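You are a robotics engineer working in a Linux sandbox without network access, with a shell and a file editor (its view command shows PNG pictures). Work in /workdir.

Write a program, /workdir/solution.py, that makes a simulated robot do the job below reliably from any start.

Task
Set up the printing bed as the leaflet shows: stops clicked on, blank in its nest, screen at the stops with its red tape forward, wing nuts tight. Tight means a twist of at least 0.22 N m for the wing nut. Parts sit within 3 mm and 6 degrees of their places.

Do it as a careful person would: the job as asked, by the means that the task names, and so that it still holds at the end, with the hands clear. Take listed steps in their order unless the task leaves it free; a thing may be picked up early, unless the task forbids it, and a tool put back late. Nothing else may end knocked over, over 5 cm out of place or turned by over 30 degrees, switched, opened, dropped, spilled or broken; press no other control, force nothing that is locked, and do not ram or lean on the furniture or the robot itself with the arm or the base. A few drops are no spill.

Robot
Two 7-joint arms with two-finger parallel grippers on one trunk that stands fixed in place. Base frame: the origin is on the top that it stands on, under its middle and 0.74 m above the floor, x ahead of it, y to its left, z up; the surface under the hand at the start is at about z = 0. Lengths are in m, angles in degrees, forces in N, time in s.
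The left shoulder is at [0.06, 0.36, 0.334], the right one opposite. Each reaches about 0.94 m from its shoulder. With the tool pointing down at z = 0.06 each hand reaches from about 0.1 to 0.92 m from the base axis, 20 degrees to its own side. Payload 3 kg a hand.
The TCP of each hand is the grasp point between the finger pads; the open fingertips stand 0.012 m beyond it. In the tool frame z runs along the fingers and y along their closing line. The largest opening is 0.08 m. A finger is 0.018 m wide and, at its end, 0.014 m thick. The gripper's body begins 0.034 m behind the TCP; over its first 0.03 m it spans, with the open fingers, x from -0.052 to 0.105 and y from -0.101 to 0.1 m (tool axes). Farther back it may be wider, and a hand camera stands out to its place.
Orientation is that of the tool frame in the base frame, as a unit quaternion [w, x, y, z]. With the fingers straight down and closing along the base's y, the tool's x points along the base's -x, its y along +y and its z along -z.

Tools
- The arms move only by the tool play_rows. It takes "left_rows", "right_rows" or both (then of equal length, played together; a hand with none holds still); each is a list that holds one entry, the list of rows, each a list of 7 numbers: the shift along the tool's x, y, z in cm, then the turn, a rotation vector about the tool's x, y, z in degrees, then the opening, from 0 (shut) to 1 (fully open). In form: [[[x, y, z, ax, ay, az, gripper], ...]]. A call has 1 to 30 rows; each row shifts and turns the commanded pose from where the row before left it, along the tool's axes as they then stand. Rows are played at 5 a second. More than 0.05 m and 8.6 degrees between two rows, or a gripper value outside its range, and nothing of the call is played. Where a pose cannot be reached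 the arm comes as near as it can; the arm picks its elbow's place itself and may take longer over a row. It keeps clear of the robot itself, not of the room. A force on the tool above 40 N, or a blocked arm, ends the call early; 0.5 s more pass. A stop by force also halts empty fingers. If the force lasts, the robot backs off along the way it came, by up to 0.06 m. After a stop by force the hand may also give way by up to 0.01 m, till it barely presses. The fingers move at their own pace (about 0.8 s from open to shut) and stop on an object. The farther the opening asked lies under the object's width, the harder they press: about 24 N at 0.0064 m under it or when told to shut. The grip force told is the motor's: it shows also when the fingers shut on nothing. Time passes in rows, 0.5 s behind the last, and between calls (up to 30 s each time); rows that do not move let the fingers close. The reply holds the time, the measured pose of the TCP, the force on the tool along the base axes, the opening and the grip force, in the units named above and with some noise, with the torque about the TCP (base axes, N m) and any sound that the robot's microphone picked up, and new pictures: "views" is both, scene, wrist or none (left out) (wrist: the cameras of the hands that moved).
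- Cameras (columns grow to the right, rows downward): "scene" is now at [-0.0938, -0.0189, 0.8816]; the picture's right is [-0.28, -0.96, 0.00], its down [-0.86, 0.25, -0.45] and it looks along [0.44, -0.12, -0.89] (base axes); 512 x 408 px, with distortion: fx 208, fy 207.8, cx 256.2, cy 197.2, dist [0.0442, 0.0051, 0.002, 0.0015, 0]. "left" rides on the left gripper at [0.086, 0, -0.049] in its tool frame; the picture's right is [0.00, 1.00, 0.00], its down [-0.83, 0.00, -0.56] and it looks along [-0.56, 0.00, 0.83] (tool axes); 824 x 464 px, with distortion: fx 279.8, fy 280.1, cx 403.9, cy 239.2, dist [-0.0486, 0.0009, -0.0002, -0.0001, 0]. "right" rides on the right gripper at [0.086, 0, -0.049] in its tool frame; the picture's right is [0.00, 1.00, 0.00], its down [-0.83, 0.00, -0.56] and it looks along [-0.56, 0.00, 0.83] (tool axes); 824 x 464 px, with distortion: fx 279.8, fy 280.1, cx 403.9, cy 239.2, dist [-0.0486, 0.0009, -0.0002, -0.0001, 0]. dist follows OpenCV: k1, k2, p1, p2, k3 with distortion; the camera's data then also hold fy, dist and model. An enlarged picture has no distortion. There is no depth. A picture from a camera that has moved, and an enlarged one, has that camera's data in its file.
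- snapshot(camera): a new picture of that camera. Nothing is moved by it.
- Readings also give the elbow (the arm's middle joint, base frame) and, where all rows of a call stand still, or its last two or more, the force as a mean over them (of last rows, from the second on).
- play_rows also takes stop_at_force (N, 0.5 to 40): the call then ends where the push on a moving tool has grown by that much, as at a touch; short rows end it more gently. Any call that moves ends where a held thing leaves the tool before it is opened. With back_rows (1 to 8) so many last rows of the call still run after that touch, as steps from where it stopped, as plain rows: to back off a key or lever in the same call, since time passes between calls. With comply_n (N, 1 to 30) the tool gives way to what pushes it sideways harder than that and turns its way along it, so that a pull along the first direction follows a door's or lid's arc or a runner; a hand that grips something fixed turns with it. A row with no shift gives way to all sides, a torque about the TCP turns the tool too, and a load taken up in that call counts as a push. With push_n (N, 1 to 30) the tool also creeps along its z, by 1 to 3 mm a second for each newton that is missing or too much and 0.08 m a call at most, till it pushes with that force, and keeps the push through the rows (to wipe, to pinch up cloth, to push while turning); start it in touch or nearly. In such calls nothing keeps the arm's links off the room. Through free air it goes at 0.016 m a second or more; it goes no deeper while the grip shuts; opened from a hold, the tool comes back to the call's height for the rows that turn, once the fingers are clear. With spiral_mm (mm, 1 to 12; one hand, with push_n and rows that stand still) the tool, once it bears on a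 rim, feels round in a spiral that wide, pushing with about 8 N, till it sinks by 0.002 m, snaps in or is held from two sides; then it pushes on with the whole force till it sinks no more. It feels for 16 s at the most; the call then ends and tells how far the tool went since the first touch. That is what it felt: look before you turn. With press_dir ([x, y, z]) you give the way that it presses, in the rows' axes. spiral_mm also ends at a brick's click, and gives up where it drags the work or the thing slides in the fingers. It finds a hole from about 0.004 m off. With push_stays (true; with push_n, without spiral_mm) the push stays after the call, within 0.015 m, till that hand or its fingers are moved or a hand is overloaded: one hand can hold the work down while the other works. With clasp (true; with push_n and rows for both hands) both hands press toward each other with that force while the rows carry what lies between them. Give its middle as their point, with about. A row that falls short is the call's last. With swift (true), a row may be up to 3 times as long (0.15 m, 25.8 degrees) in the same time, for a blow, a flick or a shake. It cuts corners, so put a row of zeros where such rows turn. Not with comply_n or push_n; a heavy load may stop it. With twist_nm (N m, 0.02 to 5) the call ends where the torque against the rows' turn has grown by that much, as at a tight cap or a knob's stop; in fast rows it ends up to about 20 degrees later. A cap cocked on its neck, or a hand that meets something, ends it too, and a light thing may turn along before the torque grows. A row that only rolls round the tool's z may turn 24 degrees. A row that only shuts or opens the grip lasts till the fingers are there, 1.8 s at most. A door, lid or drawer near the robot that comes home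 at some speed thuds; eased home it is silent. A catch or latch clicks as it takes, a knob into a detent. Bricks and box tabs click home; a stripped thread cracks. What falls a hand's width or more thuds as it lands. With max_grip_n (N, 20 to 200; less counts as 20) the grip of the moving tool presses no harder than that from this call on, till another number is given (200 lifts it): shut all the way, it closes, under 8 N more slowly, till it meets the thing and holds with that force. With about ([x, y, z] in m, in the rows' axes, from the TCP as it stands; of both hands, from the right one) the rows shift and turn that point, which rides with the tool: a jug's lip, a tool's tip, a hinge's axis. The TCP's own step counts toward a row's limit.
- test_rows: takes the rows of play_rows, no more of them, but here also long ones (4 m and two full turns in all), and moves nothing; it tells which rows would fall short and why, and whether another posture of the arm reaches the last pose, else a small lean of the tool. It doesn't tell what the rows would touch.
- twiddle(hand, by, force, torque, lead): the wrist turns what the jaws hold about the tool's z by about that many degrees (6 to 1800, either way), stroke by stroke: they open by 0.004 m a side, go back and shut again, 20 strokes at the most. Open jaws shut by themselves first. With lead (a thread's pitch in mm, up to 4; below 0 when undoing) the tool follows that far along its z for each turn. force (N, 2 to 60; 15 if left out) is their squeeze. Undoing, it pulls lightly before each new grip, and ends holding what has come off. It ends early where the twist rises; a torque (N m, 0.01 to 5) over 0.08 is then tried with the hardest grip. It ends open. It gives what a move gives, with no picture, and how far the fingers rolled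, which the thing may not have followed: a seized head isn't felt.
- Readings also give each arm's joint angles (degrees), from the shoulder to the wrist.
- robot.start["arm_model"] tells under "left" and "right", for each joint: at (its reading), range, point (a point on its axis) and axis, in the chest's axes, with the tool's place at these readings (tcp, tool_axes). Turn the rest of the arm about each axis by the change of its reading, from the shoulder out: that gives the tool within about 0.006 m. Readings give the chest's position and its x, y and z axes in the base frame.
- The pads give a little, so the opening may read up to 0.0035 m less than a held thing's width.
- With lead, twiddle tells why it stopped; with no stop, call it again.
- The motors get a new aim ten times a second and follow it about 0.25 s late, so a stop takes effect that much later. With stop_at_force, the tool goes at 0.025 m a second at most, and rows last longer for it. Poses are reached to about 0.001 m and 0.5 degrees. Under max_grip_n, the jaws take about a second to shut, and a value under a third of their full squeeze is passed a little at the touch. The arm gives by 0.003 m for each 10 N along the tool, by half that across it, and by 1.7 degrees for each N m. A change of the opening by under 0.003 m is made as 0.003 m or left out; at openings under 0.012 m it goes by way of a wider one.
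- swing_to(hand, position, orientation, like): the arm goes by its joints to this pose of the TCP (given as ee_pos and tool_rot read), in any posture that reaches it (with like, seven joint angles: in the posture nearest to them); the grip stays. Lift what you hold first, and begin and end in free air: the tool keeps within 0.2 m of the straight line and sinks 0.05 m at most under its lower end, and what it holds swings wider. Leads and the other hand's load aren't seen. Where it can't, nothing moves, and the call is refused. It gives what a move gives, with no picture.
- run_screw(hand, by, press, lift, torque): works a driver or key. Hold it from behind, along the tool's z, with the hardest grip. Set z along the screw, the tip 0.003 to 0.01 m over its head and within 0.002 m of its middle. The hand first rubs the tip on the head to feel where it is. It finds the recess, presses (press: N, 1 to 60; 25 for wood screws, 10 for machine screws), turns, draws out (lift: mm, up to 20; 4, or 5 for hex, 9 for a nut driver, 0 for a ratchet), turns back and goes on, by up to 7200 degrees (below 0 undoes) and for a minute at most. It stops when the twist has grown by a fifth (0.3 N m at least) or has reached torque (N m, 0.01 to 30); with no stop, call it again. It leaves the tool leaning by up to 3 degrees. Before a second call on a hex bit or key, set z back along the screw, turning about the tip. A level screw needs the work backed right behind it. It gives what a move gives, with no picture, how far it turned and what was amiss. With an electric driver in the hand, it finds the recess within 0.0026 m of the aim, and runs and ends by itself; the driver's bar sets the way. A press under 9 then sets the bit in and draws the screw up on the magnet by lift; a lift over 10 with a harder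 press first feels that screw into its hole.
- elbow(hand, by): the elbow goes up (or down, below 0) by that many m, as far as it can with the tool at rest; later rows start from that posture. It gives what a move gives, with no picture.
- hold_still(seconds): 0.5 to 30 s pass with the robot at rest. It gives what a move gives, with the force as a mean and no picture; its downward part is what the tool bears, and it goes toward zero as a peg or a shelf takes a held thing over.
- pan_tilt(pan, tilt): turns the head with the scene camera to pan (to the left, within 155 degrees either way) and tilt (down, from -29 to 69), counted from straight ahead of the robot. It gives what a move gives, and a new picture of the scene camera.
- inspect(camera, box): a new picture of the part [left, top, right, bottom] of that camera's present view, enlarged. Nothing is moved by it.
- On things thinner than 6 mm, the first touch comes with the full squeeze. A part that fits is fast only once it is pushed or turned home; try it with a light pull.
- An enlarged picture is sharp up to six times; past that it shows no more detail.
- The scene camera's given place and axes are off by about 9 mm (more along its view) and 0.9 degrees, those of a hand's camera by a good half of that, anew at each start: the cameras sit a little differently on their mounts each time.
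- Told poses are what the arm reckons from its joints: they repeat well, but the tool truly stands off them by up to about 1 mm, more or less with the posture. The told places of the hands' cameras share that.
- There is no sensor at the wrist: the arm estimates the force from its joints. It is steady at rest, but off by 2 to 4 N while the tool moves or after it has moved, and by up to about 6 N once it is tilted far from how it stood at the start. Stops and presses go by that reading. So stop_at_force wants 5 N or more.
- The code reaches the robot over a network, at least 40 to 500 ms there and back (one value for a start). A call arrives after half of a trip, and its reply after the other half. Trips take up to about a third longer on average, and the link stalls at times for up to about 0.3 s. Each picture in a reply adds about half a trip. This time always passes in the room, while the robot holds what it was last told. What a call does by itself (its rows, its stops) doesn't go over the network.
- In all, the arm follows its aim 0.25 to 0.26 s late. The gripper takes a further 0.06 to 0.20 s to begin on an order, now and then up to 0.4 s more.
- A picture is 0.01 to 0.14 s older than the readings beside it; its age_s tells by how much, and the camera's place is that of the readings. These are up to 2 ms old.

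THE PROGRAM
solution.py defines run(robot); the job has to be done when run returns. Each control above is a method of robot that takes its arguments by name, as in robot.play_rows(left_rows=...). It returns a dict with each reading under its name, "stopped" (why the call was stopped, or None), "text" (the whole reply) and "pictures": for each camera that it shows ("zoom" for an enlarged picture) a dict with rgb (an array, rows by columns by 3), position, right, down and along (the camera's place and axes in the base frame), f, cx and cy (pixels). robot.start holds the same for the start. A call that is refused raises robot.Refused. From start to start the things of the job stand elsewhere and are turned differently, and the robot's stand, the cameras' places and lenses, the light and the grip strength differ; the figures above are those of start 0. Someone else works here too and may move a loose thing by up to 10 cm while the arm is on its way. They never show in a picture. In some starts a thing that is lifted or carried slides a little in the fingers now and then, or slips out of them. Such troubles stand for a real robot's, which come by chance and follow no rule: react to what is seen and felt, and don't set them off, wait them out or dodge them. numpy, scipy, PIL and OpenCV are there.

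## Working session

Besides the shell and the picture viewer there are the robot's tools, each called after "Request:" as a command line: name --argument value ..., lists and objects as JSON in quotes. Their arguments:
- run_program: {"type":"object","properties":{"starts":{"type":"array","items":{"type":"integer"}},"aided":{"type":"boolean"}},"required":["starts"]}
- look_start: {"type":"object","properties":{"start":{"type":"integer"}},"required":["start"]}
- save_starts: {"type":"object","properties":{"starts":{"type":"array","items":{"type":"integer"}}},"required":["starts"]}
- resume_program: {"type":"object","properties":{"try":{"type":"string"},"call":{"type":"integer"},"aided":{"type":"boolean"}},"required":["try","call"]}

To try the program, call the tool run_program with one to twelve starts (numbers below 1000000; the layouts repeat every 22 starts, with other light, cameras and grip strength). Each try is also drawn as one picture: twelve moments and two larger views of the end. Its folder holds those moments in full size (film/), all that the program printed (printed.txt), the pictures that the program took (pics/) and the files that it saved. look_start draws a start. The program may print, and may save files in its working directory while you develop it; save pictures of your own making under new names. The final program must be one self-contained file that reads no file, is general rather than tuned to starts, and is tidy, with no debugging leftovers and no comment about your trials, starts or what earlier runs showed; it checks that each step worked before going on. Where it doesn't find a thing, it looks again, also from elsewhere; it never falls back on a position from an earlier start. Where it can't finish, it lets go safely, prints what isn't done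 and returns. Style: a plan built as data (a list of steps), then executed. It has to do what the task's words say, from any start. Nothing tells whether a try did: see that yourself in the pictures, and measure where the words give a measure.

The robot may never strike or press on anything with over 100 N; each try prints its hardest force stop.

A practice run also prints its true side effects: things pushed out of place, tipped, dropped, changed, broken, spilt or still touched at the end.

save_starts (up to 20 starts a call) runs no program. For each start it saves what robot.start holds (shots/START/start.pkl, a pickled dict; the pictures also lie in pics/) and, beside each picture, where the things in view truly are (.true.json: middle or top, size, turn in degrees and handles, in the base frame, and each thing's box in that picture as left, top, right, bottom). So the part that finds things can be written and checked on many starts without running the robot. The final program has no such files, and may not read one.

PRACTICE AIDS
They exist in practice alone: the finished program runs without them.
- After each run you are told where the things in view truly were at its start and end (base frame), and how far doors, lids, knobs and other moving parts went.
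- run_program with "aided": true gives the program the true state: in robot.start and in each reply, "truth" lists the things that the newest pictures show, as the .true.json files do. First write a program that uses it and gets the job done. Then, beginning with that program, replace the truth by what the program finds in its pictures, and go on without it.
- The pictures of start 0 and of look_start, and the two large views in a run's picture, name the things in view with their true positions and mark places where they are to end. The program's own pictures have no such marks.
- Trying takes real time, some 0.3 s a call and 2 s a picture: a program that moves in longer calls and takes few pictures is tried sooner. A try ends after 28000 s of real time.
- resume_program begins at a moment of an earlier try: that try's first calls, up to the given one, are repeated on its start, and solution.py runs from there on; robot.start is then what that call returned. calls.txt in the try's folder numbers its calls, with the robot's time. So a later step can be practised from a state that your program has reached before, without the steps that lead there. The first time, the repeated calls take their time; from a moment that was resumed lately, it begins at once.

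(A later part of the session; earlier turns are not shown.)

```bash
cd /workdir && cat src/40_arm.py src/50_plan.py
```

```text
# ---------------------------------------------------------------- the arms

class Trouble(Exception):
    """Something did not go as planned; the step is to be taken up afresh."""


class GiveUp(Exception):
    """The job cannot be finished."""


class Chain:
    """An arm's kinematics, for many postures at once."""

    def __init__(self, model, chest):
        self.zero = np.radians(model["at"])
        self.low, self.high = np.radians(model["range"]).T
        self.points = moved(chest, model["point"])
        self.axes = np.array(model["axis"]) @ chest[:3, :3].T
        self.axes /= np.linalg.norm(self.axes, axis=1, keepdims=True)
        self.tool = shift(*moved(chest, model["tcp"]))
        self.tool[:3, :3] = Rotation.from_matrix(chest[:3, :3] @ np.array(model["tool_axes"]).T).as_matrix()

    def forward(self, joints):
        pose = np.tile(np.eye(4), (len(joints), 1, 1))
        points, axes = [], []
        for k, (point, axis) in enumerate(zip(self.points, self.axes)):
            points.append(pose[:, :3, :3] @ point + pose[:, :3, 3])
            axes.append(pose[:, :3, :3] @ axis)
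            angle, cross = (joints[:, k] - self.zero[k])[:, None, None], np.cross(np.eye(3), axis)
            link = np.tile(np.eye(4), (len(joints), 1, 1))
            link[:, :3, :3] += np.sin(angle) * cross + (1 - np.cos(angle)) * (cross @ cross)
            link[:, :3, 3] = point - link[:, :3, :3] @ point
            pose = pose @ link
        return pose @ self.tool, np.stack(points, 1), np.stack(axes, 1)

    def solve(self, goals, joints, rounds, pull=0.0):
        """Postures near the given ones that reach the goals, and which of them do."""
        margin = np.radians(3)
        for k in range(rounds + 1):
            tool, points, axes = self.forward(joints)
            twist = Rotation.from_matrix(goals[:, :3, :3] @ tool[:, :3, :3].transpose(0, 2, 1)).as_rotvec()
            error = np.c_[goals[:, :3, 3] - tool[:, :3, 3], 0.3 * twist]
            if k == rounds:
                return joints, np.linalg.norm(error, axis=1) < 1.5 * MM
            rates = np.concatenate([np.cross(axes, tool[:, None, :3, 3] - points), 0.3 * axes], 2)
            wish = -joints * [0, 0, 1, 0, 1, 0, 0] * pull * (k < rounds - 5)
            error -= np.einsum("nji,nj->ni", rates, wish)
            gains = np.linalg.solve(rates.transpose(0, 2, 1) @ rates + 4e-4 * np.eye(6), error[..., None])
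            step = wish + (rates @ gains)[..., 0]
            step *= np.minimum(1, 0.5 / (np.abs(step).max(1, keepdims=True) + 1e-9))
            joints = np.clip(joints + step, self.low + margin, self.high - margin)

    def seeds(self, goals):
        """Postures to begin from for each goal: elbow up and out to either side, wrist wound either way."""
        reach = goals[:, :3, 3] - 0.2 * goals[:, :3, 2] - self.points[0]
        heading = np.degrees(np.arctan2(reach[:, 1], reach[:, 0])) * self.axes[0, 2]
        kinds = np.array([[-0.7 * swivel, lean, swivel, 135, 0.5 * swivel, 55, roll]
                          for swivel, lean in ((0, 0), (-35, 0), (35, 0), (-75, 30), (75, 30), (-75, -50), (75, -50))
                          for roll in (-150, -45, 60)])
        return np.radians(kinds + heading[:, None, None] * np.eye(7)[0])

    def strain(self, joints):
        """A cost for joints near their ends, for twisted links and for a tightly folded elbow."""
        room = np.minimum(joints - self.low, self.high - joints)
        folded = 2 * np.exp((np.degrees(joints[:, 3]) - 160) / 5)
        return np.exp(-room / np.radians(8)).sum(1) * 3 + (joints[:, [2, 4]] ** 2).sum(1) * 0.25 + folded

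    def balls(self, joints):
        """Centres and radii of balls that cover the arm: the first seven its pedestal."""
        tool, points, axes = self.forward(joints)
        shoulder, upper, elbow, wrist, flange = (points[:, k] for k in (0, 2, 3, 4, 6))
        fore = axes[:, 4] * np.sign(((wrist - elbow) * axes[:, 4]).sum(1))[:, None]
        along = tool[:, :3, 2]
        balls = [(shoulder - [0, 0, drop], r) for drop, r in ((0.3, 0.08), (0.23, 0.07), (0.15, 0.065), (0.07, 0.07))]
        balls += [(shoulder + axes[:, 1] * side, 0.065) for side in (-0.065, 0, 0.065)]
        balls += [(shoulder + (upper - shoulder) * k, 0.062) for k in (0.35, 0.65, 0.95)]
        balls += [(elbow + axes[:, 3] * side, 0.065) for side in (-0.05, 0.05)]
        balls += [(wrist - fore * back, 0.068) for back in (0.3, 0.2, 0.1)]
        balls += [(wrist, 0.075), (flange - along * 0.13, 0.055), (flange - along * 0.04, 0.06)]
        return np.stack([b for b, _ in balls], 1), np.array([r for _, r in balls])


class Arm:
    """`pose` is where the tool was last read, `aim` where it was last sent."""

    def __init__(self, robot, name):
        start = robot.start
        self.robot, self.name, self.heard = robot, name, ""
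        chest = shift(*start["chest position"])
        chest[:3, :3] = np.array(start["chest axes"]).T
        self.chain = Chain(start["arm_model"][name], chest)
        self.read(start)
        self.aim, self.opening = self.pose, self.width
        self.lens = start["pictures"][name]
        self.mount, self.fix = inverse(self.pose) @ told_pose(self.lens), np.eye(4)
        self.home = tool_at((0.38, self.chain.points[0, 1], 0.6), 0, 20)
        seed = self.chain.seeds(self.home[None])[:, 1]
        self.home_joints = self.chain.solve(self.home[None], seed, 40, pull=0.05)[0][0]

    def read(self, reply):
        w, x, y, z = reply[f"{self.name}_tool_rot"]
        self.pose = shift(*reply[f"{self.name}_ee_pos"])
        self.pose[:3, :3] = Rotation.from_quat([x, y, z, w]).as_matrix()
        self.joints = np.radians(reply[f"{self.name}_joint angles"])
        self.width = reply[f"{self.name}_gripper_width"]
        self.force, self.twist = np.array(reply[f"{self.name}_wrist_force"]), reply[f"{self.name}_wrist_torque"][2]
        self.heard += "".join(line for line in reply["text"].splitlines() if line.startswith("heard"))
        return reply

    def row(self, step=np.eye(4), opening=None):
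        values = step_of(step)
        opening = self.opening if opening is None else opening
        return [*(values[:3] * 100).tolist(), *np.degrees(values[3:]).tolist(), float(np.clip(opening / 0.08, 0, 1))]

    def line(self, start, goal, stride=0.04, degrees=8.0):
        """Rows that lead straight from one pose to another."""
        distance, angle = apart(start, goal)
        count = max(1, int(np.ceil(max(distance / stride, angle / degrees))))
        whole = step_of(inverse(start) @ goal)
        poses = [nudge(whole * k / count) for k in range(count + 1)]
        return [self.row(inverse(a) @ b) for a, b in zip(poses, poses[1:])]

    def roll(self, degrees, lead=0.0):
        """Rows that turn the tool about its z, and follow a thread with this lead."""
        count = int(abs(degrees) / 22) + 1
        return [self.row(shift(z=lead * degrees / 360 / count) @ turn(Z, degrees / count))] * count

    def play(self, rows, **options):
        for k in range(0, len(rows), 30):
            reply = self.read(self.robot.play_rows(**{f"{self.name}_rows": [rows[k:k + 30]]}, views="none", **options))
            for row in rows[k:k + 30]:
                self.aim = self.aim @ nudge(np.r_[np.array(row[:3]) / 100, np.radians(row[3:6])])
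            if reply["stopped"]:
                self.aim = self.pose
                break
        return reply

    def move(self, goal, stride=0.04, **options):
        return self.play(self.line(self.aim, goal, stride), **options)

    def creep(self, goal, **options):
        """A short move that allows for how far the tool stands off its aim."""
        return self.move(goal @ inverse(self.pose) @ self.aim, 0.01, **options)

    def reach(self, goal, stride=0.04):
        """A move that has to arrive."""
        self.move(goal, stride)
        distance, angle = apart(self.pose, goal)
        if distance > 4 * MM or angle > 3:
            self.aim = self.pose
            raise Trouble(f"the {self.name} hand was held up")

    def ease(self, goal):
        """A move in small steps that ends where the tool falls behind; returns whether it got there."""
        way = (goal - self.aim)[:3, 3]
        way /= np.linalg.norm(way) + 1e-9
        for row in self.line(self.aim, goal, 2 * MM):
            if self.play([row])["stopped"] or (self.aim - self.pose)[:3, 3] @ way > 2 * MM:
                return False
        return True

    def feel(self):
        """Feels round for the way down under a part that bears on a rim, and pushes the part in lightly."""
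        self.play([self.row()] * 2, push_n=8, spiral_mm=3, press_dir=(-self.aim[2, :3]).tolist())
        self.aim = self.pose

    def let_go(self, opening):
        """Takes any push or pull off the part, then opens the jaws."""
        self.move(raised(self.aim, (self.pose - self.aim)[2, 3]), 2 * MM)
        self.grip(opening)

    def grip(self, opening):
        self.opening = opening
        return self.play([self.row()] * 2)

    def rest(self, seconds=0.5):
        return self.read(self.robot.hold_still(seconds=seconds))

    def steady_twist(self):
        """The mean torque about the upright, at rest."""
        return np.mean([self.rest()[f"{self.name}_wrist_torque"][2] for _ in range(3)])

    def reaches(self, poses):
        rows = [self.row(inverse(a) @ b) for a, b in zip([self.aim, *poses], poses)]
        return "short" not in self.robot.test_rows(**{f"{self.name}_rows": [rows]})["text"]

    def swing(self, goal, joints):
        x, y, z, w = Rotation.from_matrix(goal[:3, :3]).as_quat().tolist()
        try:
            reply = self.robot.swing_to(hand=self.name, position=goal[:3, 3].tolist(), orientation=[w, x, y, z],
                                        like=np.degrees(joints).tolist())
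        except self.robot.Refused:
            return False
        self.read(reply)
        self.aim = self.pose if reply["stopped"] else goal
        return not reply["stopped"]

    def view(self, picture):
        """The picture with the tool's pose at its taking; the fingers hide what is behind them."""
        view = View(picture, self.fix)
        view.tool = view.told @ inverse(self.mount)
        view.blockers = [(Shape(hand_shape(max(self.width - 2 * MM, 0)).solids[:6]), view.tool)]
        return view

    def look(self):
        return self.view(self.robot.snapshot(camera=self.name)["pictures"][self.name])

    def look_at(self, points):
        """An enlarged picture of these points."""
        lens = View(self.lens)
        pixels = lens.pixels(moved(inverse(self.pose @ self.mount @ self.fix), points))
        low, high = np.clip(pixels.min(0) - 10, 0, lens.size), np.clip(pixels.max(0) + 10, 0, lens.size)
        span = max(*((high - low) / lens.size), 1 / 5) * lens.size
        if span[0] > 0.8 * lens.size[0]:
            return self.look()
        corner = np.clip((low + high - span) / 2, 0, lens.size - span)
        frame = np.r_[corner, corner + span].astype(int).tolist()
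        return self.view(self.robot.inspect(camera=self.name, box=frame)["pictures"]["zoom"])


# ---------------------------------------------------------------- choosing postures

MAST = np.array([[-0.005, 0, z] for z in np.arange(0.02, 0.9, 0.06)])
PILLARS = np.array([[0.06, 0.36, 0.098], [0.06, -0.36, 0.098], [-0.005, 0, 0.038]])  # x, y, radius kept clear


class Room:
    """All that the hands and arms have to keep clear of: the bench, boxes round known bodies, and the rest."""

    def __init__(self, bodies, land=None):
        self.land = land
        backs, halves = [inverse(shift(z=-0.5))], [[3, 3, 0.5]]
        for shape, pose in bodies + ([(land.walls, np.eye(4))] if land else []):
            for solid in shape.solids:
                low, high = solid.corners.min(0), solid.corners.max(0)
                backs.append(inverse(pose @ shift(*(low + high) / 2)))
                halves.append((high - low) / 2)
        self.backs, self.halves = np.array(backs), np.array(halves)

    def gaps(self, points):
        """Each point's distance from the nearest thing."""
        low, high = points.reshape(-1, 3).min(0), points.reshape(-1, 3).max(0)
        near = self.to_boxes((low + high) / 2, slice(None)) < np.linalg.norm(high - low) / 2 + 0.15
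        near[0] = True
        gaps = self.to_boxes(points, near).min(-1)
        return np.minimum(gaps, self.land.gaps(points)) if self.land else gaps

    def to_boxes(self, points, chosen):
        backs = self.backs[chosen]
        local = points @ backs[:, :3, :3].reshape(-1, 3).T + backs[:, :3, 3].ravel()
        beyond = np.abs(local.reshape(*points.shape[:-1], -1, 3)) - self.halves[chosen]
        return np.linalg.norm(np.maximum(beyond, 0), axis=-1) + np.minimum(beyond.max(-1), 0)


def skin(solids, spacing):
    """Points on the faces of these solids' bounding boxes."""
    points = []
    for solid in solids:
        low, high = solid.corners.min(0), solid.corners.max(0)
        grid = np.array(list(itertools.product(*(np.linspace(a, b, int((b - a) / spacing) + 2)
                                                 for a, b in zip(low, high)))))
        points.append(grid[(np.isclose(grid, low) | np.isclose(grid, high)).any(1)])
    return np.vstack(points)


@functools.lru_cache(maxsize=None)
def hand_skin(opening):
    solids = hand_shape(opening).solids
    return skin(solids[:4], 6 * MM), skin(solids[4:], 14 * MM)


def crowding(gaps, least, fade):
    """A cost that grows as the gaps close, and is endless under the least one."""
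    return np.where(gaps < least, np.inf, np.exp(-np.maximum(gaps - least, 0) / fade))


def carried(poses, points):
    return points @ poses[:, :3, :3].transpose(0, 2, 1) + poses[:, None, :3, 3]


def hand_cost(room, pose, opening):
    """How near the hand comes to things and the robot; the fingertips may all but touch what they stand over."""
    fingers, body = (moved(pose, points) for points in hand_skin(opening))
    to_pillars = np.linalg.norm(np.vstack([fingers, body])[:, None, :2] - PILLARS[:, :2], axis=2) - PILLARS[:, 2]
    fingers[:, 2] = np.maximum(fingers[:, 2] + 0.5 * MM, fingers[:, 2].min() + 0.8 * MM)
    return float(2 * crowding(room.gaps(fingers).min(), 0.3 * MM, 3 * MM)
                 + 3 * crowding(room.gaps(body).min(), 3 * MM, 8 * MM)
                 + 5 * crowding(to_pillars.min(), -4 * MM, 6 * MM))


def arm_cost(arm, other, room, joints):
    """How near these postures come to the room, the robot itself and the joints' ends."""
    centres, radii = arm.chain.balls(joints)
    tool = arm.chain.forward(joints)[0]
    hand = carried(tool, np.array([[0, -75, -65], [0, 0, -65], [0, 75, -65], [90, 0, -68], [0, 0, -5]]) * MM)
    parts, sizes = np.concatenate([centres[:, 7:], hand], 1), np.r_[radii[7:], 0.04, 0.045, 0.04, 0.03, 0.025]
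    far_centres, far_radii = other.chain.balls(other.home_joints[None])
    fixed = np.vstack([far_centres[0], MAST, moved(other.home, [0, 0, -0.05])])
    fixed_sizes = np.r_[far_radii, np.full(len(MAST), 0.045), 0.11]
    to_robot = np.linalg.norm(parts[:, :, None] - fixed, axis=3) - sizes[:, None] - fixed_sizes
    to_self = np.linalg.norm(parts[:, 8:, None] - centres[:, None, :9], axis=3) - sizes[8:, None] - radii[:9]
    to_room = room.gaps(centres[:, 7:]) - radii[7:] - 0.01
    nearest = np.c_[to_robot.min((1, 2)), to_self.min((1, 2)), to_room.min(1)]
    return arm.chain.strain(joints) + 3 * crowding(nearest, 0, 0.015).sum(1)


def postures(arm, other, room, paths):
    """For each path of poses, the cost of the best way to follow it and the posture to begin in."""
    seeds = arm.chain.seeds(paths[:, -1])
    count = seeds.shape[1]
    goals = np.repeat(paths, count, 0)
    joints, fine = arm.chain.solve(goals[:, -1], seeds.reshape(-1, 7), 25, pull=0.02)
    cost = np.where(fine, 0.0, np.inf)
    for k in reversed(range(paths.shape[1])):
        live = np.flatnonzero(np.isfinite(cost))
        if len(live):
            joints[live], fine = arm.chain.solve(goals[live, k], joints[live], 6)
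            here = np.where(fine, arm_cost(arm, other, room, joints[live]), np.inf)
            cost[live] = np.maximum(cost[live], here)
    cost = (cost + 0.05 * np.abs(joints - arm.joints).max(1)).reshape(-1, count)
    return cost.min(1), joints.reshape(-1, count, 7)[np.arange(len(paths)), cost.argmin(1)]


def swing_is_clear(arm, other, room, start, end, load):
    """Whether the arm, the hand and the load's points stay clear while the joints go from start to end."""
    joints = np.linspace(start, end, 22)[1:-1]
    points = carried(arm.chain.forward(joints)[0], np.vstack([hand_skin(0.08)[1][::7], [0, 0, 0.012], *load]))
    return np.isfinite(arm_cost(arm, other, room, joints)).all() and room.gaps(points).min() > 0.02
```

```bash
cd /workdir && cat src/60_crew.py src/70_hands.py
```

```text
# ---------------------------------------------------------------- moving about and keeping track

def hover(pose, height=0.14):
    """Above a pose, and a little back along the fingers if these lean."""
    back = Z - 0.5 * pose[:3, 2]
    return shift(*back / back[2] * height) @ pose


def approach(pose, gap=0.04):
    """The way to a pose from free air."""
    return [hover(raised(pose, gap), 0.1), raised(pose, gap), pose]


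def around(point, radius):
    return point[0] - radius, point[0] + radius, point[1] - radius, point[1] + radius


class Bench:
    """The two arms and what is known of the bench."""

    SURE, CERTAIN = 0.4, 0.55

    def __init__(self, robot):
        self.arms = [Arm(robot, "left"), Arm(robot, "right")]
        self.skilled = []
        self.bed, self.built, self.land = None, BED, None
        self.loose, self.mounted, self.fixed = [], [], []
        self.overviews, self.met, self.shunned = [], [], []

    def other(self, arm):
        return self.arms[arm is self.arms[0]]

    def bodies(self, but=None):
        bed = [] if self.bed is None else [(self.built, self.bed)]
        return bed + self.fixed + [(thing.kind.shape, thing.pose) for thing in self.loose if thing is not but]

    def room(self, but=None):
        return Room(self.bodies(but), self.land)

    def rate(self, arm, paths, openings, but=None):
        """The cost of each path, which begins in free air, and the posture to begin it in."""
        room, paths = self.room(but), np.array(paths)
        cost = np.array([max(hand_cost(room, pose, opening) for pose in path[min(1, len(path) - 1):])
                         for path, opening in zip(paths, np.broadcast_to(openings, len(paths)))])
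        joints, live = np.zeros((len(paths), 7)), np.isfinite(cost)
        if live.any():
            strain, joints[live] = postures(arm, self.other(arm), room, paths[live])
            cost[live] += strain
        failures = np.array([sum(hand is arm and np.all(np.less(apart(pose, path[-1]), (0.02, 12)))
                                 for hand, pose in self.shunned) for path in paths])
        return cost + np.where(failures > 2, np.inf, 4 * failures), joints

    def rise(self, arm):
        """Straight up out of the work, then on into free air."""
        missing = 0.17 - arm.aim[2, 3]
        if missing > 0.02:
            first = raised(arm.aim, min(0.04, missing / 2))
            arm.play(arm.line(arm.aim, first, 0.02) + arm.line(first, hover(first, 0.17 - first[2, 3])))

    def park(self, arm):
        if apart(arm.aim, arm.home)[0] > 0.01:
            self.rise(arm)
            if not arm.swing(arm.home, arm.home_joints):
                arm.move(raised(arm.aim, max(0, 0.4 - arm.aim[2, 3])))
                arm.move(shift(*(arm.home - arm.aim)[:3, 3]) @ arm.aim)
                arm.aim = arm.pose
                if not arm.swing(arm.home, arm.home_joints) and arm.pose[2, 3] < 0.45:
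                    raise Trouble(f"the {arm.name} arm finds no way up")

    def travel(self, arm, pose, joints, load=()):
        """To a pose in free air, by way of the arm's high resting place if the straight way is not clear."""
        other = self.other(arm)
        self.park(other)
        self.rise(arm)
        if not (swing_is_clear(arm, other, self.room(), arm.joints, joints, load) and arm.swing(pose, joints)):
            self.park(arm)
            if not arm.swing(pose, joints):
                raise Trouble(f"the {arm.name} arm finds no way there")

    def come_over(self, arm, path, joints, load=()):
        """To the beginning of a path, making sure that the rest of it is in reach."""
        self.shunned.append((arm, path[-1]))
        self.travel(arm, path[0], joints, load)
        if not arm.reaches(path[1:]):
            raise Trouble(f"the {arm.name} hand would fall short")
        self.shunned.pop()

    def visit(self, arms, poses):
        """Takes whichever arm suits best to the pose that suits it best; returns that arm or None."""
        rated = [(cost, joints, arm, pose) for arm in arms
                 for cost, joints, pose in zip(*self.rate(arm, [[pose] for pose in poses], 0.08), poses)]
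        cost, joints, arm, pose = min(rated, key=lambda entry: entry[0])
        try:
            if np.isfinite(cost):
                self.travel(arm, pose, joints)
                arm.rest()
                return arm
        except Trouble:
            pass
        return None

    # ---- the bed

    def spot_bed(self, view, area):
        for _, point, yaw in sightings(view, BEDS, area, 0.3)[:3]:
            guess = flat(point[0], point[1], yaw) @ at(0, -12, 0)
            fit = Fit([view], self.built, guess, reaches=(16, 12, 8, 5, 3, 2))
            if fit.quality > 0.35:
                self.bed = fit.pose
                return True
        return False

    def find_bed(self):
        area = (0.05, 0.75, -1.0, 1.0)
        for arm in self.arms:
            self.park(arm)
        if any(self.spot_bed(arm.look(), area) for arm in self.arms):
            return
        for y in (0, 0.45, -0.45):
            arm = self.visit(self.arms, [tool_at((0.36, y, 0.45), 0, 20)])
            if arm and self.spot_bed(arm.look(), area):
                return
        raise Trouble("the bed is not to be seen")

    def learn_camera(self, arm):
        """Looks at the bed from several sides, to learn how the camera truly sits on this hand."""
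        views, mounts = [], []
        for yaw, pitch, distance in ((0, 34, 0.27), (-70, -8, 0.24), (0, -8, 0.22), (70, -8, 0.24), (170, 20, 0.22)):
            poses = []
            for swerve in (0, -25, 25):
                tool = tool_at((0, 0, 0), yaw + swerve, pitch)
                camera = tool @ arm.mount
                poses.append(shift(*moved(self.bed, [0, 0.012, 0.03]) - distance * camera[:3, 2] - camera[:3, 3]) @ tool)
            if self.visit([arm], [raised(pose, max(0, 0.17 - pose[2, 3])) for pose in poses]):
                views.append(arm.look())
                mounts.append(step_of(inverse(arm.pose @ arm.mount) @ views[-1].told))
        if len(views) >= 2:
            bed, fix, quality = calibrate(views, self.bed, 1.5 * MM if self.skilled else 20 * MM)
            if quality > 0.45:
                arm.mount, arm.fix = arm.mount @ nudge(np.mean(mounts, 0)), fix
                self.bed = flat(*bed[:2, 3], yaw_of(bed))
                self.skilled.append(arm)

    def refit_bed(self, views, others=()):
        """The bed's pose as these views show it; it is loose, and may have shifted."""
        others, spread = [*others, *self.bodies()[1:]], np.array([0.01, 0.01, 0.001, 0.004, 0.004, 0.1])
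        fit = max((Fit(views, self.built, self.bed, spread, reaches, others=others)
                   for reaches in ((4, 2.5, 1.2, 0.7), (10, 6, 4, 2.5, 1.2, 0.7))), key=lambda fit: fit.quality)
        if fit.quality < 0.3:
            return None
        self.bed = flat(*fit.pose[:2, 3], yaw_of(fit.pose))
        return fit.pose

    # ---- the loose parts

    def supports(self, view, kind, point, yaw):
        """Frames on the known surfaces that the line of sight through the point may meet."""
        room, eye, frames = Room(self.bodies()), view.pose[:3, 3], []
        for level in np.array([0, BLOCK, PLATE, PLATE + 5, PADS + 1, RAIL + 0.5]) * MM:
            x, y, _ = eye + (point - eye) * (eye[2] - level - kind.patch[2] * MM) / (eye[2] - point[2])
            under, over = room.gaps(np.array([[x, y, level - 1 * MM], [x, y, level + 2 * MM]]))
            if under < 0.6 * MM and over > 0 or kind is BLANKS and level == BLOCK * MM:
                frames.append(flat(x, y, yaw, level))
        return frames

    def close_look(self, arm, thing):
        size = np.hypot(*thing.kind.patch[:2]) * MM + 12 * MM
        return arm.look_at(moved(thing.frame, circle(0, 0, 0, size / MM, 8) * MM).tolist() + thing.corners.tolist())

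    def spares(self, kind):
        return [thing for thing in self.loose if thing.kind is kind]

    def places(self, kind):
        """Where the known parts of this kind are, loose or on the bed."""
        return ([thing.pose for thing in self.spares(kind)]
                + [self.bed @ seat for other, seat in self.mounted if other is kind])

    def is_known(self, kind, frame):
        return any(np.linalg.norm((pose - frame)[:2, 3]) < 15 * MM for pose in self.places(kind))

    def scan(self, arm, kinds, area, least):
        """Adds the parts of these kinds that the arm's camera shows in the area."""
        view = arm.look()
        for kind in kinds:
            for _, point, yaw in sightings(view, kind, area, least, self.bodies()[least < 0.4:])[:6]:
                frames = self.supports(view, kind, point, yaw)
                if len(self.places(kind)) == kind.number or not frames or self.is_known(kind, frames[0]):
                    continue
                close = self.close_look(arm, Thing(kind, kind.lies[0], frames[0]))
                thing = recognise(close, kind, frames, self.bodies())
                if thing.quality > self.SURE and not self.is_known(kind, thing.frame):
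                    self.loose.append(thing)
                    self.met.append((kind.shape, thing.pose))
        return view

    def lookouts(self, wide):
        """Poses that overlook the bench round the bed."""
        middle = self.bed[1, 3]
        stands = [(0.35, middle + side, 0.38, 0) for side in (0.28, 0, -0.3)]
        if wide:
            stands += [(0.3, middle + side, 0.3, yaw) for side, yaw in ((0.2, 180), (-0.25, 180), (-0.5, 0), (0.42, 0))]
        return [[tool_at(stand[:3], stand[3] + swerve, 22) for swerve in (0, -20, 20)] for stand in stands]

    def search_area(self):
        return 0.0, 0.72, self.bed[1, 3] - 0.66, self.bed[1, 3] + 0.62

    def survey(self):
        self.find_bed()
        for arm in sorted(self.arms, key=lambda arm: abs(arm.home[1, 3] - self.bed[1, 3])):
            self.learn_camera(arm)
        if not self.skilled:
            raise Trouble("neither camera shows the bed well")
        self.met.append((BED, self.bed))
        for poses in self.lookouts(wide=False):
            arm = self.visit(self.skilled, poses)
            if arm:
                self.overviews.append(self.scan(arm, PARTS, self.search_area(), 0.5))
        self.land = Land(self.overviews, self.met)

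    def seek(self, kind, near):
        """Looks for a part of this kind, first round the given point, ever less choosy about its colour."""
        known = len(self.spares(kind))
        for least, wide in ((0.5, False), (0.2, True), (0.07, True)):
            for poses in sorted(self.lookouts(wide), key=lambda poses: abs(poses[0][1, 3] - near[1])):
                arm = self.visit(self.skilled, poses)
                if arm:
                    self.scan(arm, [kind], self.search_area(), least)
                if len(self.spares(kind)) > known:
                    self.land = Land(self.overviews, self.met)
                    return True
        return False


# ---------------------------------------------------------------- picking up and putting down

class Way(NamedTuple):
    cost: float
    arm: Arm
    thing: Thing
    grasp: Grasp
    joints: np.ndarray


class Load:
    """A part in a hand; `pose` is its pose in the tool's frame."""

    def __init__(self, arm, thing, grasp):
        self.arm, self.kind, self.lie, self.grasp = arm, thing.kind, thing.lie, grasp
        self.pose = inverse(arm.pose) @ thing.pose
        self.use, self.setbacks = grasp.use, 0

    @property
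    def corners(self):
        return moved(self.pose, self.kind.shape.corners)

    @property
    def tilt(self):
        """How far it has turned in the pads, about their closing line, in degrees."""
        meant = inverse(self.grasp.tool) @ self.lie.pose
        return float(np.degrees(step_of(self.pose @ inverse(meant))[4]))


def way_in(step, bed, yaw, held):
    """The tool's poses that lead a held part into its seat."""
    return [shift(*bed[:3, :3] @ offset * MM) @ bed @ step.seat @ turn(Z, yaw) @ inverse(held) for offset in step.way_in]


class Hands(Bench):
    """Takes the loose parts up, and sets them down where and as they can be taken better."""

    ONWARD = {"right": 2.0, "shunt": 6.0}
    IN_HAND = np.array([0.003, 0.0003, 0.003, 0.02, 0.1, 0.02])

    def __init__(self, robot):
        super().__init__(robot)
        self.load = None

    def seatings(self, arm, step, helds):
        """For each pose in the hand and each turn of the seat: the cost, the first posture and the path."""
        paths = []
        for held, yaw in itertools.product(helds, step.turns):
            poses = way_in(step, self.bed, yaw, held)
            paths.append([hover(poses[0], 0.1), poses[0], raised(poses[-1], 1 * MM)])
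        paths = np.array(paths)
        _, first, which = np.unique(paths.round(3).reshape(len(paths), -1) + 0.0, True, True, axis=0)
        cost, joints = self.rate(arm, paths[first], step.release * MM)
        shape = len(helds), len(step.turns)
        return cost[which].reshape(shape), joints[which].reshape(*shape, 7), paths.reshape(*shape, 3, 4, 4)

    def ways(self, step, things, uses=("fit", "right", "shunt"), but=None):
        """Every way to take one of the things up, with what it costs to bring it to its seat."""
        ways = []
        pairs = [(thing, grasp) for thing in things for grasp in thing.lie.grasps if grasp.use in uses]
        for arm in self.skilled:
            cost, joints = self.rate(arm, [approach(thing.frame @ grasp.tool) for thing, grasp in pairs],
                                     [grasp.gape for _, grasp in pairs], but)
            cost += [grasp.cost + self.ONWARD.get(grasp.use, 0) for _, grasp in pairs]
            fits = [k for k, (_, grasp) in enumerate(pairs) if grasp.use == "fit" and np.isfinite(cost[k])]
            if fits:
                helds = [inverse(pairs[k][1].tool) @ pairs[k][0].lie.pose for k in fits]
                cost[fits] += self.seatings(arm, step, helds)[0].min(1)
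            ways += [Way(c, arm, *pair, j) for c, pair, j in zip(cost, pairs, joints)]
        return ways

    def fetch(self, step):
        if not self.spares(step.kind) and not self.seek(step.kind, self.bed[:3, 3]):
            raise GiveUp(f"no {step.kind.name} is to be seen")
        ways = [way for thing in self.spares(step.kind) for way in self.ways(step, [thing], but=thing)]
        way = min(ways, key=lambda way: way.cost)
        if not np.isfinite(way.cost):
            self.loose.remove(way.thing)
            raise Trouble(f"no hand can take the {step.kind.name} where it lies")
        self.take(way.arm, way.thing, way.grasp, way.joints)

    def locate(self, arm, thing, closely):
        """The thing as it lies now; if that is not as it was, the plan is off."""
        kind, others = thing.kind, self.bodies(thing)
        view = self.close_look(arm, thing)
        found = settle([view], thing, (3, 2, 1.2, 0.7), others)
        for frames in ([thing.frame], [at(x, y, 0) @ thing.frame for x in (-4, 4) for y in (-4, 4)]):
            if found.quality < self.CERTAIN or not closely and len(frames) == 1:
                rival = recognise(view, kind, frames, others)
                found = rival if rival.quality > found.quality + 0.05 else oriented([view], found, others)
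        self.loose.remove(thing)
        if found.quality < self.SURE:
            self.rise(arm)
            self.scan(arm, [kind], around(thing.frame[:3, 3], 0.16), 0.4)
            raise Trouble(f"the {kind.name} is not where it was")
        self.loose.append(found)
        distance, angle = apart(thing.frame, found.frame)
        if found.lie is not thing.lie or distance > 8 * MM or angle > 12:
            raise Trouble(f"the {kind.name} lies otherwise than it seemed")
        return found

    def take(self, arm, thing, grasp, joints):
        self.come_over(arm, approach(thing.frame @ grasp.tool), joints)
        arm.grip(grasp.gape)
        thing = self.locate(arm, thing, closely=False)
        self.shunned.append((arm, thing.frame @ grasp.tool))
        arm.reach(raised(thing.frame @ grasp.tool, 0.04), 0.03)
        thing = self.locate(arm, thing, closely=True)
        goal = thing.frame @ grasp.tool
        arm.creep(raised(goal, 0.02))
        arm.creep(goal, stop_at_force=12)
        if apart(arm.pose, goal)[0] > 2.5 * MM:
            raise Trouble(f"the fingers met something on the way to the {thing.kind.name}")
        load = Load(arm, thing, grasp)
        arm.grip(0)
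        least = 8 * MM if grasp.use == "shunt" else grasp.width - 4 * MM
        if not least < arm.width < grasp.width + 2.5 * MM:
            arm.grip(grasp.gape)
            raise Trouble(f"the fingers did not close on the {thing.kind.name} as they should")
        if thing.frame[2, 3] > (PLATE - 2) * MM and not arm.ease(raised(arm.aim, 0.026)):
            arm.let_go(grasp.gape)
            raise Trouble(f"the {thing.kind.name} is caught on the bed")
        self.shunned.pop()
        self.loose.remove(thing)
        self.load = load
        if abs(thing.frame[2, 3] - BLOCK * MM) < 1 * MM:
            self.fixed.append((WOOD, thing.frame))
        self.rise(arm)
        self.mind_load()

    def mind_load(self, view=None):
        """Sees how the part sits in the fingers; it may have slid in them or out of them."""
        load = self.load
        arm, shape = load.arm, load.kind.shape
        if arm.width < 2 * MM:
            self.load = None
            self.rise(arm)
            self.scan(arm, [load.kind], around(arm.pose[:3, 3], 0.2), 0.4)
            raise Trouble(f"the {load.kind.name} has slipped out of the fingers")
        view = view or arm.look_at(moved(arm.pose @ load.pose, shape.corners * 1.3))

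        def fitted(start, reaches):
            return Fit([view], shape, view.tool @ start, self.IN_HAND, reaches, view.tool, self.bodies())

        fit = fitted(load.pose, (3, 2, 1.2, 0.6, 0.4))
        if fit.quality < 0.5 or apart(fit.pose, view.tool @ load.pose)[0] > 2 * MM:
            starts = [at(x, 0, z) @ turn(Y, tilt) @ load.pose for x in (-5, 0, 5) for z in (0, 6) for tilt in (-15, 0, 15)]
            start = max((fitted(start, (4, 2.5, 1.2)) for start in starts), key=lambda fit: fit.quality)
            fit = max(fit, fitted(inverse(view.tool) @ start.pose, (1.2, 0.6, 0.4)), key=lambda fit: fit.quality)
        if fit.quality > 0.3:
            load.pose = inverse(view.tool) @ fit.pose
        if load.use == "fit" and (fit.quality < 0.3 or abs(load.tilt) > 12):
            load.use = "shunt"
            raise Trouble(f"the {load.kind.name} sits badly in the fingers")
        return fit.pose

    def free_spots(self, arm, radius):
        """Bare places on the bench, handy for this arm and apart from one another."""
        points = ground((0.1, 0.66, self.bed[1, 3] - 0.6, self.bed[1, 3] + 0.6), 0.01, 4 * MM)
        space = 0.01 * ndimage.distance_transform_edt(np.pad(self.room().gaps(points) > 3.5 * MM, 1))[1:-1, 1:-1]
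        spread = np.linalg.norm(points[..., :2] - arm.chain.points[0, :2], axis=2)
        to_bed = np.linalg.norm(points - self.bed[:3, 3], axis=2)
        merit = 3 * np.minimum(space - radius, 0.09) - np.abs(spread - 0.42) - 0.3 * to_bed
        merit[(space < radius + 0.025) | (points[..., 0] < 0.2) | (spread < 0.24)] = -np.inf
        spots = []
        while np.isfinite(merit.max()) and len(spots) < 7:
            spots.append(points[np.unravel_index(merit.argmax(), merit.shape)] * [1, 1, 0])
            merit[np.linalg.norm(points - spots[-1], axis=2) < 0.07] = -np.inf
        return spots

    def landing(self, spot, yaw):
        """The tool's pose that sets the load down on the spot, and the thing that then rests there."""
        load = self.load
        lie = load.kind.lies[0] if load.use == "right" else load.lie
        tool = tool_at((0, 0, 0), yaw, np.clip(load.grasp.pitch - load.tilt, -30, 45))
        part = tool @ load.pose
        lowest = min(moved(tool, load.corners)[:, 2].min(), moved(tool, hand_skin(0.0)[0])[:, 2].min() - 0.8 * MM)
        middle = moved(part, load.kind.shape.corners.mean(0))
        tool = shift(*spot[:2] - middle[:2], 0.2 * MM - lowest) @ tool
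        frame = tool @ load.pose @ inverse(lie.pose)
        return tool, Thing(load.kind, lie, flat(*frame[:2, 3], yaw_of(frame)))

    def put_down(self, step):
        """Sets the load down, upright if it was taken for that, where it can best be taken again."""
        load = self.load
        arm, gape = load.arm, load.grasp.gape
        radius = np.hypot(*load.kind.patch[:2]) * MM
        choices = [(spot, yaw) for spot in self.free_spots(arm, radius) for yaw in ROUND]
        if not choices:
            raise Trouble("there is no room on the bench")
        tools, things = zip(*(self.landing(*choice) for choice in choices))
        cost, joints = self.rate(arm, [approach(tool) for tool in tools], gape)
        best = np.argsort(cost)[:24]
        ways = self.ways(step, [things[k] for k in best], ("fit", "right"))
        onward = [min([20] + [way.cost for way in ways if way.thing is things[k]]) for k in best]
        chosen = best[np.argmin(cost[best] + onward)]
        if not np.isfinite(cost[chosen]):
            raise Trouble("no bare place is in reach")
        self.come_over(arm, approach(tools[chosen]), joints[chosen], load.corners)
        arm.rest()
        self.check_bare(arm, choices[chosen][0], radius + 0.02)
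        arm.reach(raised(tools[chosen], 0.025), 0.03)
        self.mind_load()
        tool, thing = self.landing(*choices[chosen])
        arm.creep(raised(tool, 0.008))
        arm.ease(raised(arm.aim, tool[2, 3] - arm.pose[2, 3]))
        arm.let_go(gape)
        self.load = None
        self.loose.append(thing)
        self.rise(arm)

    def check_bare(self, arm, spot, radius):
        view = arm.look()
        points = ground(around(spot, radius), CELL, 0)
        tone, shown = from_above(view, points, [*self.bodies(), (self.load.kind.shape, view.tool @ self.load.pose)])
        strange = ndimage.binary_opening(shown & (evidence("bench", tone) < 0.1), np.ones((4, 4), bool))
        if strange.any():
            self.fixed.append((PATCH, shift(*points[strange].mean(0))))
            raise Trouble("something lies on the chosen place")
```

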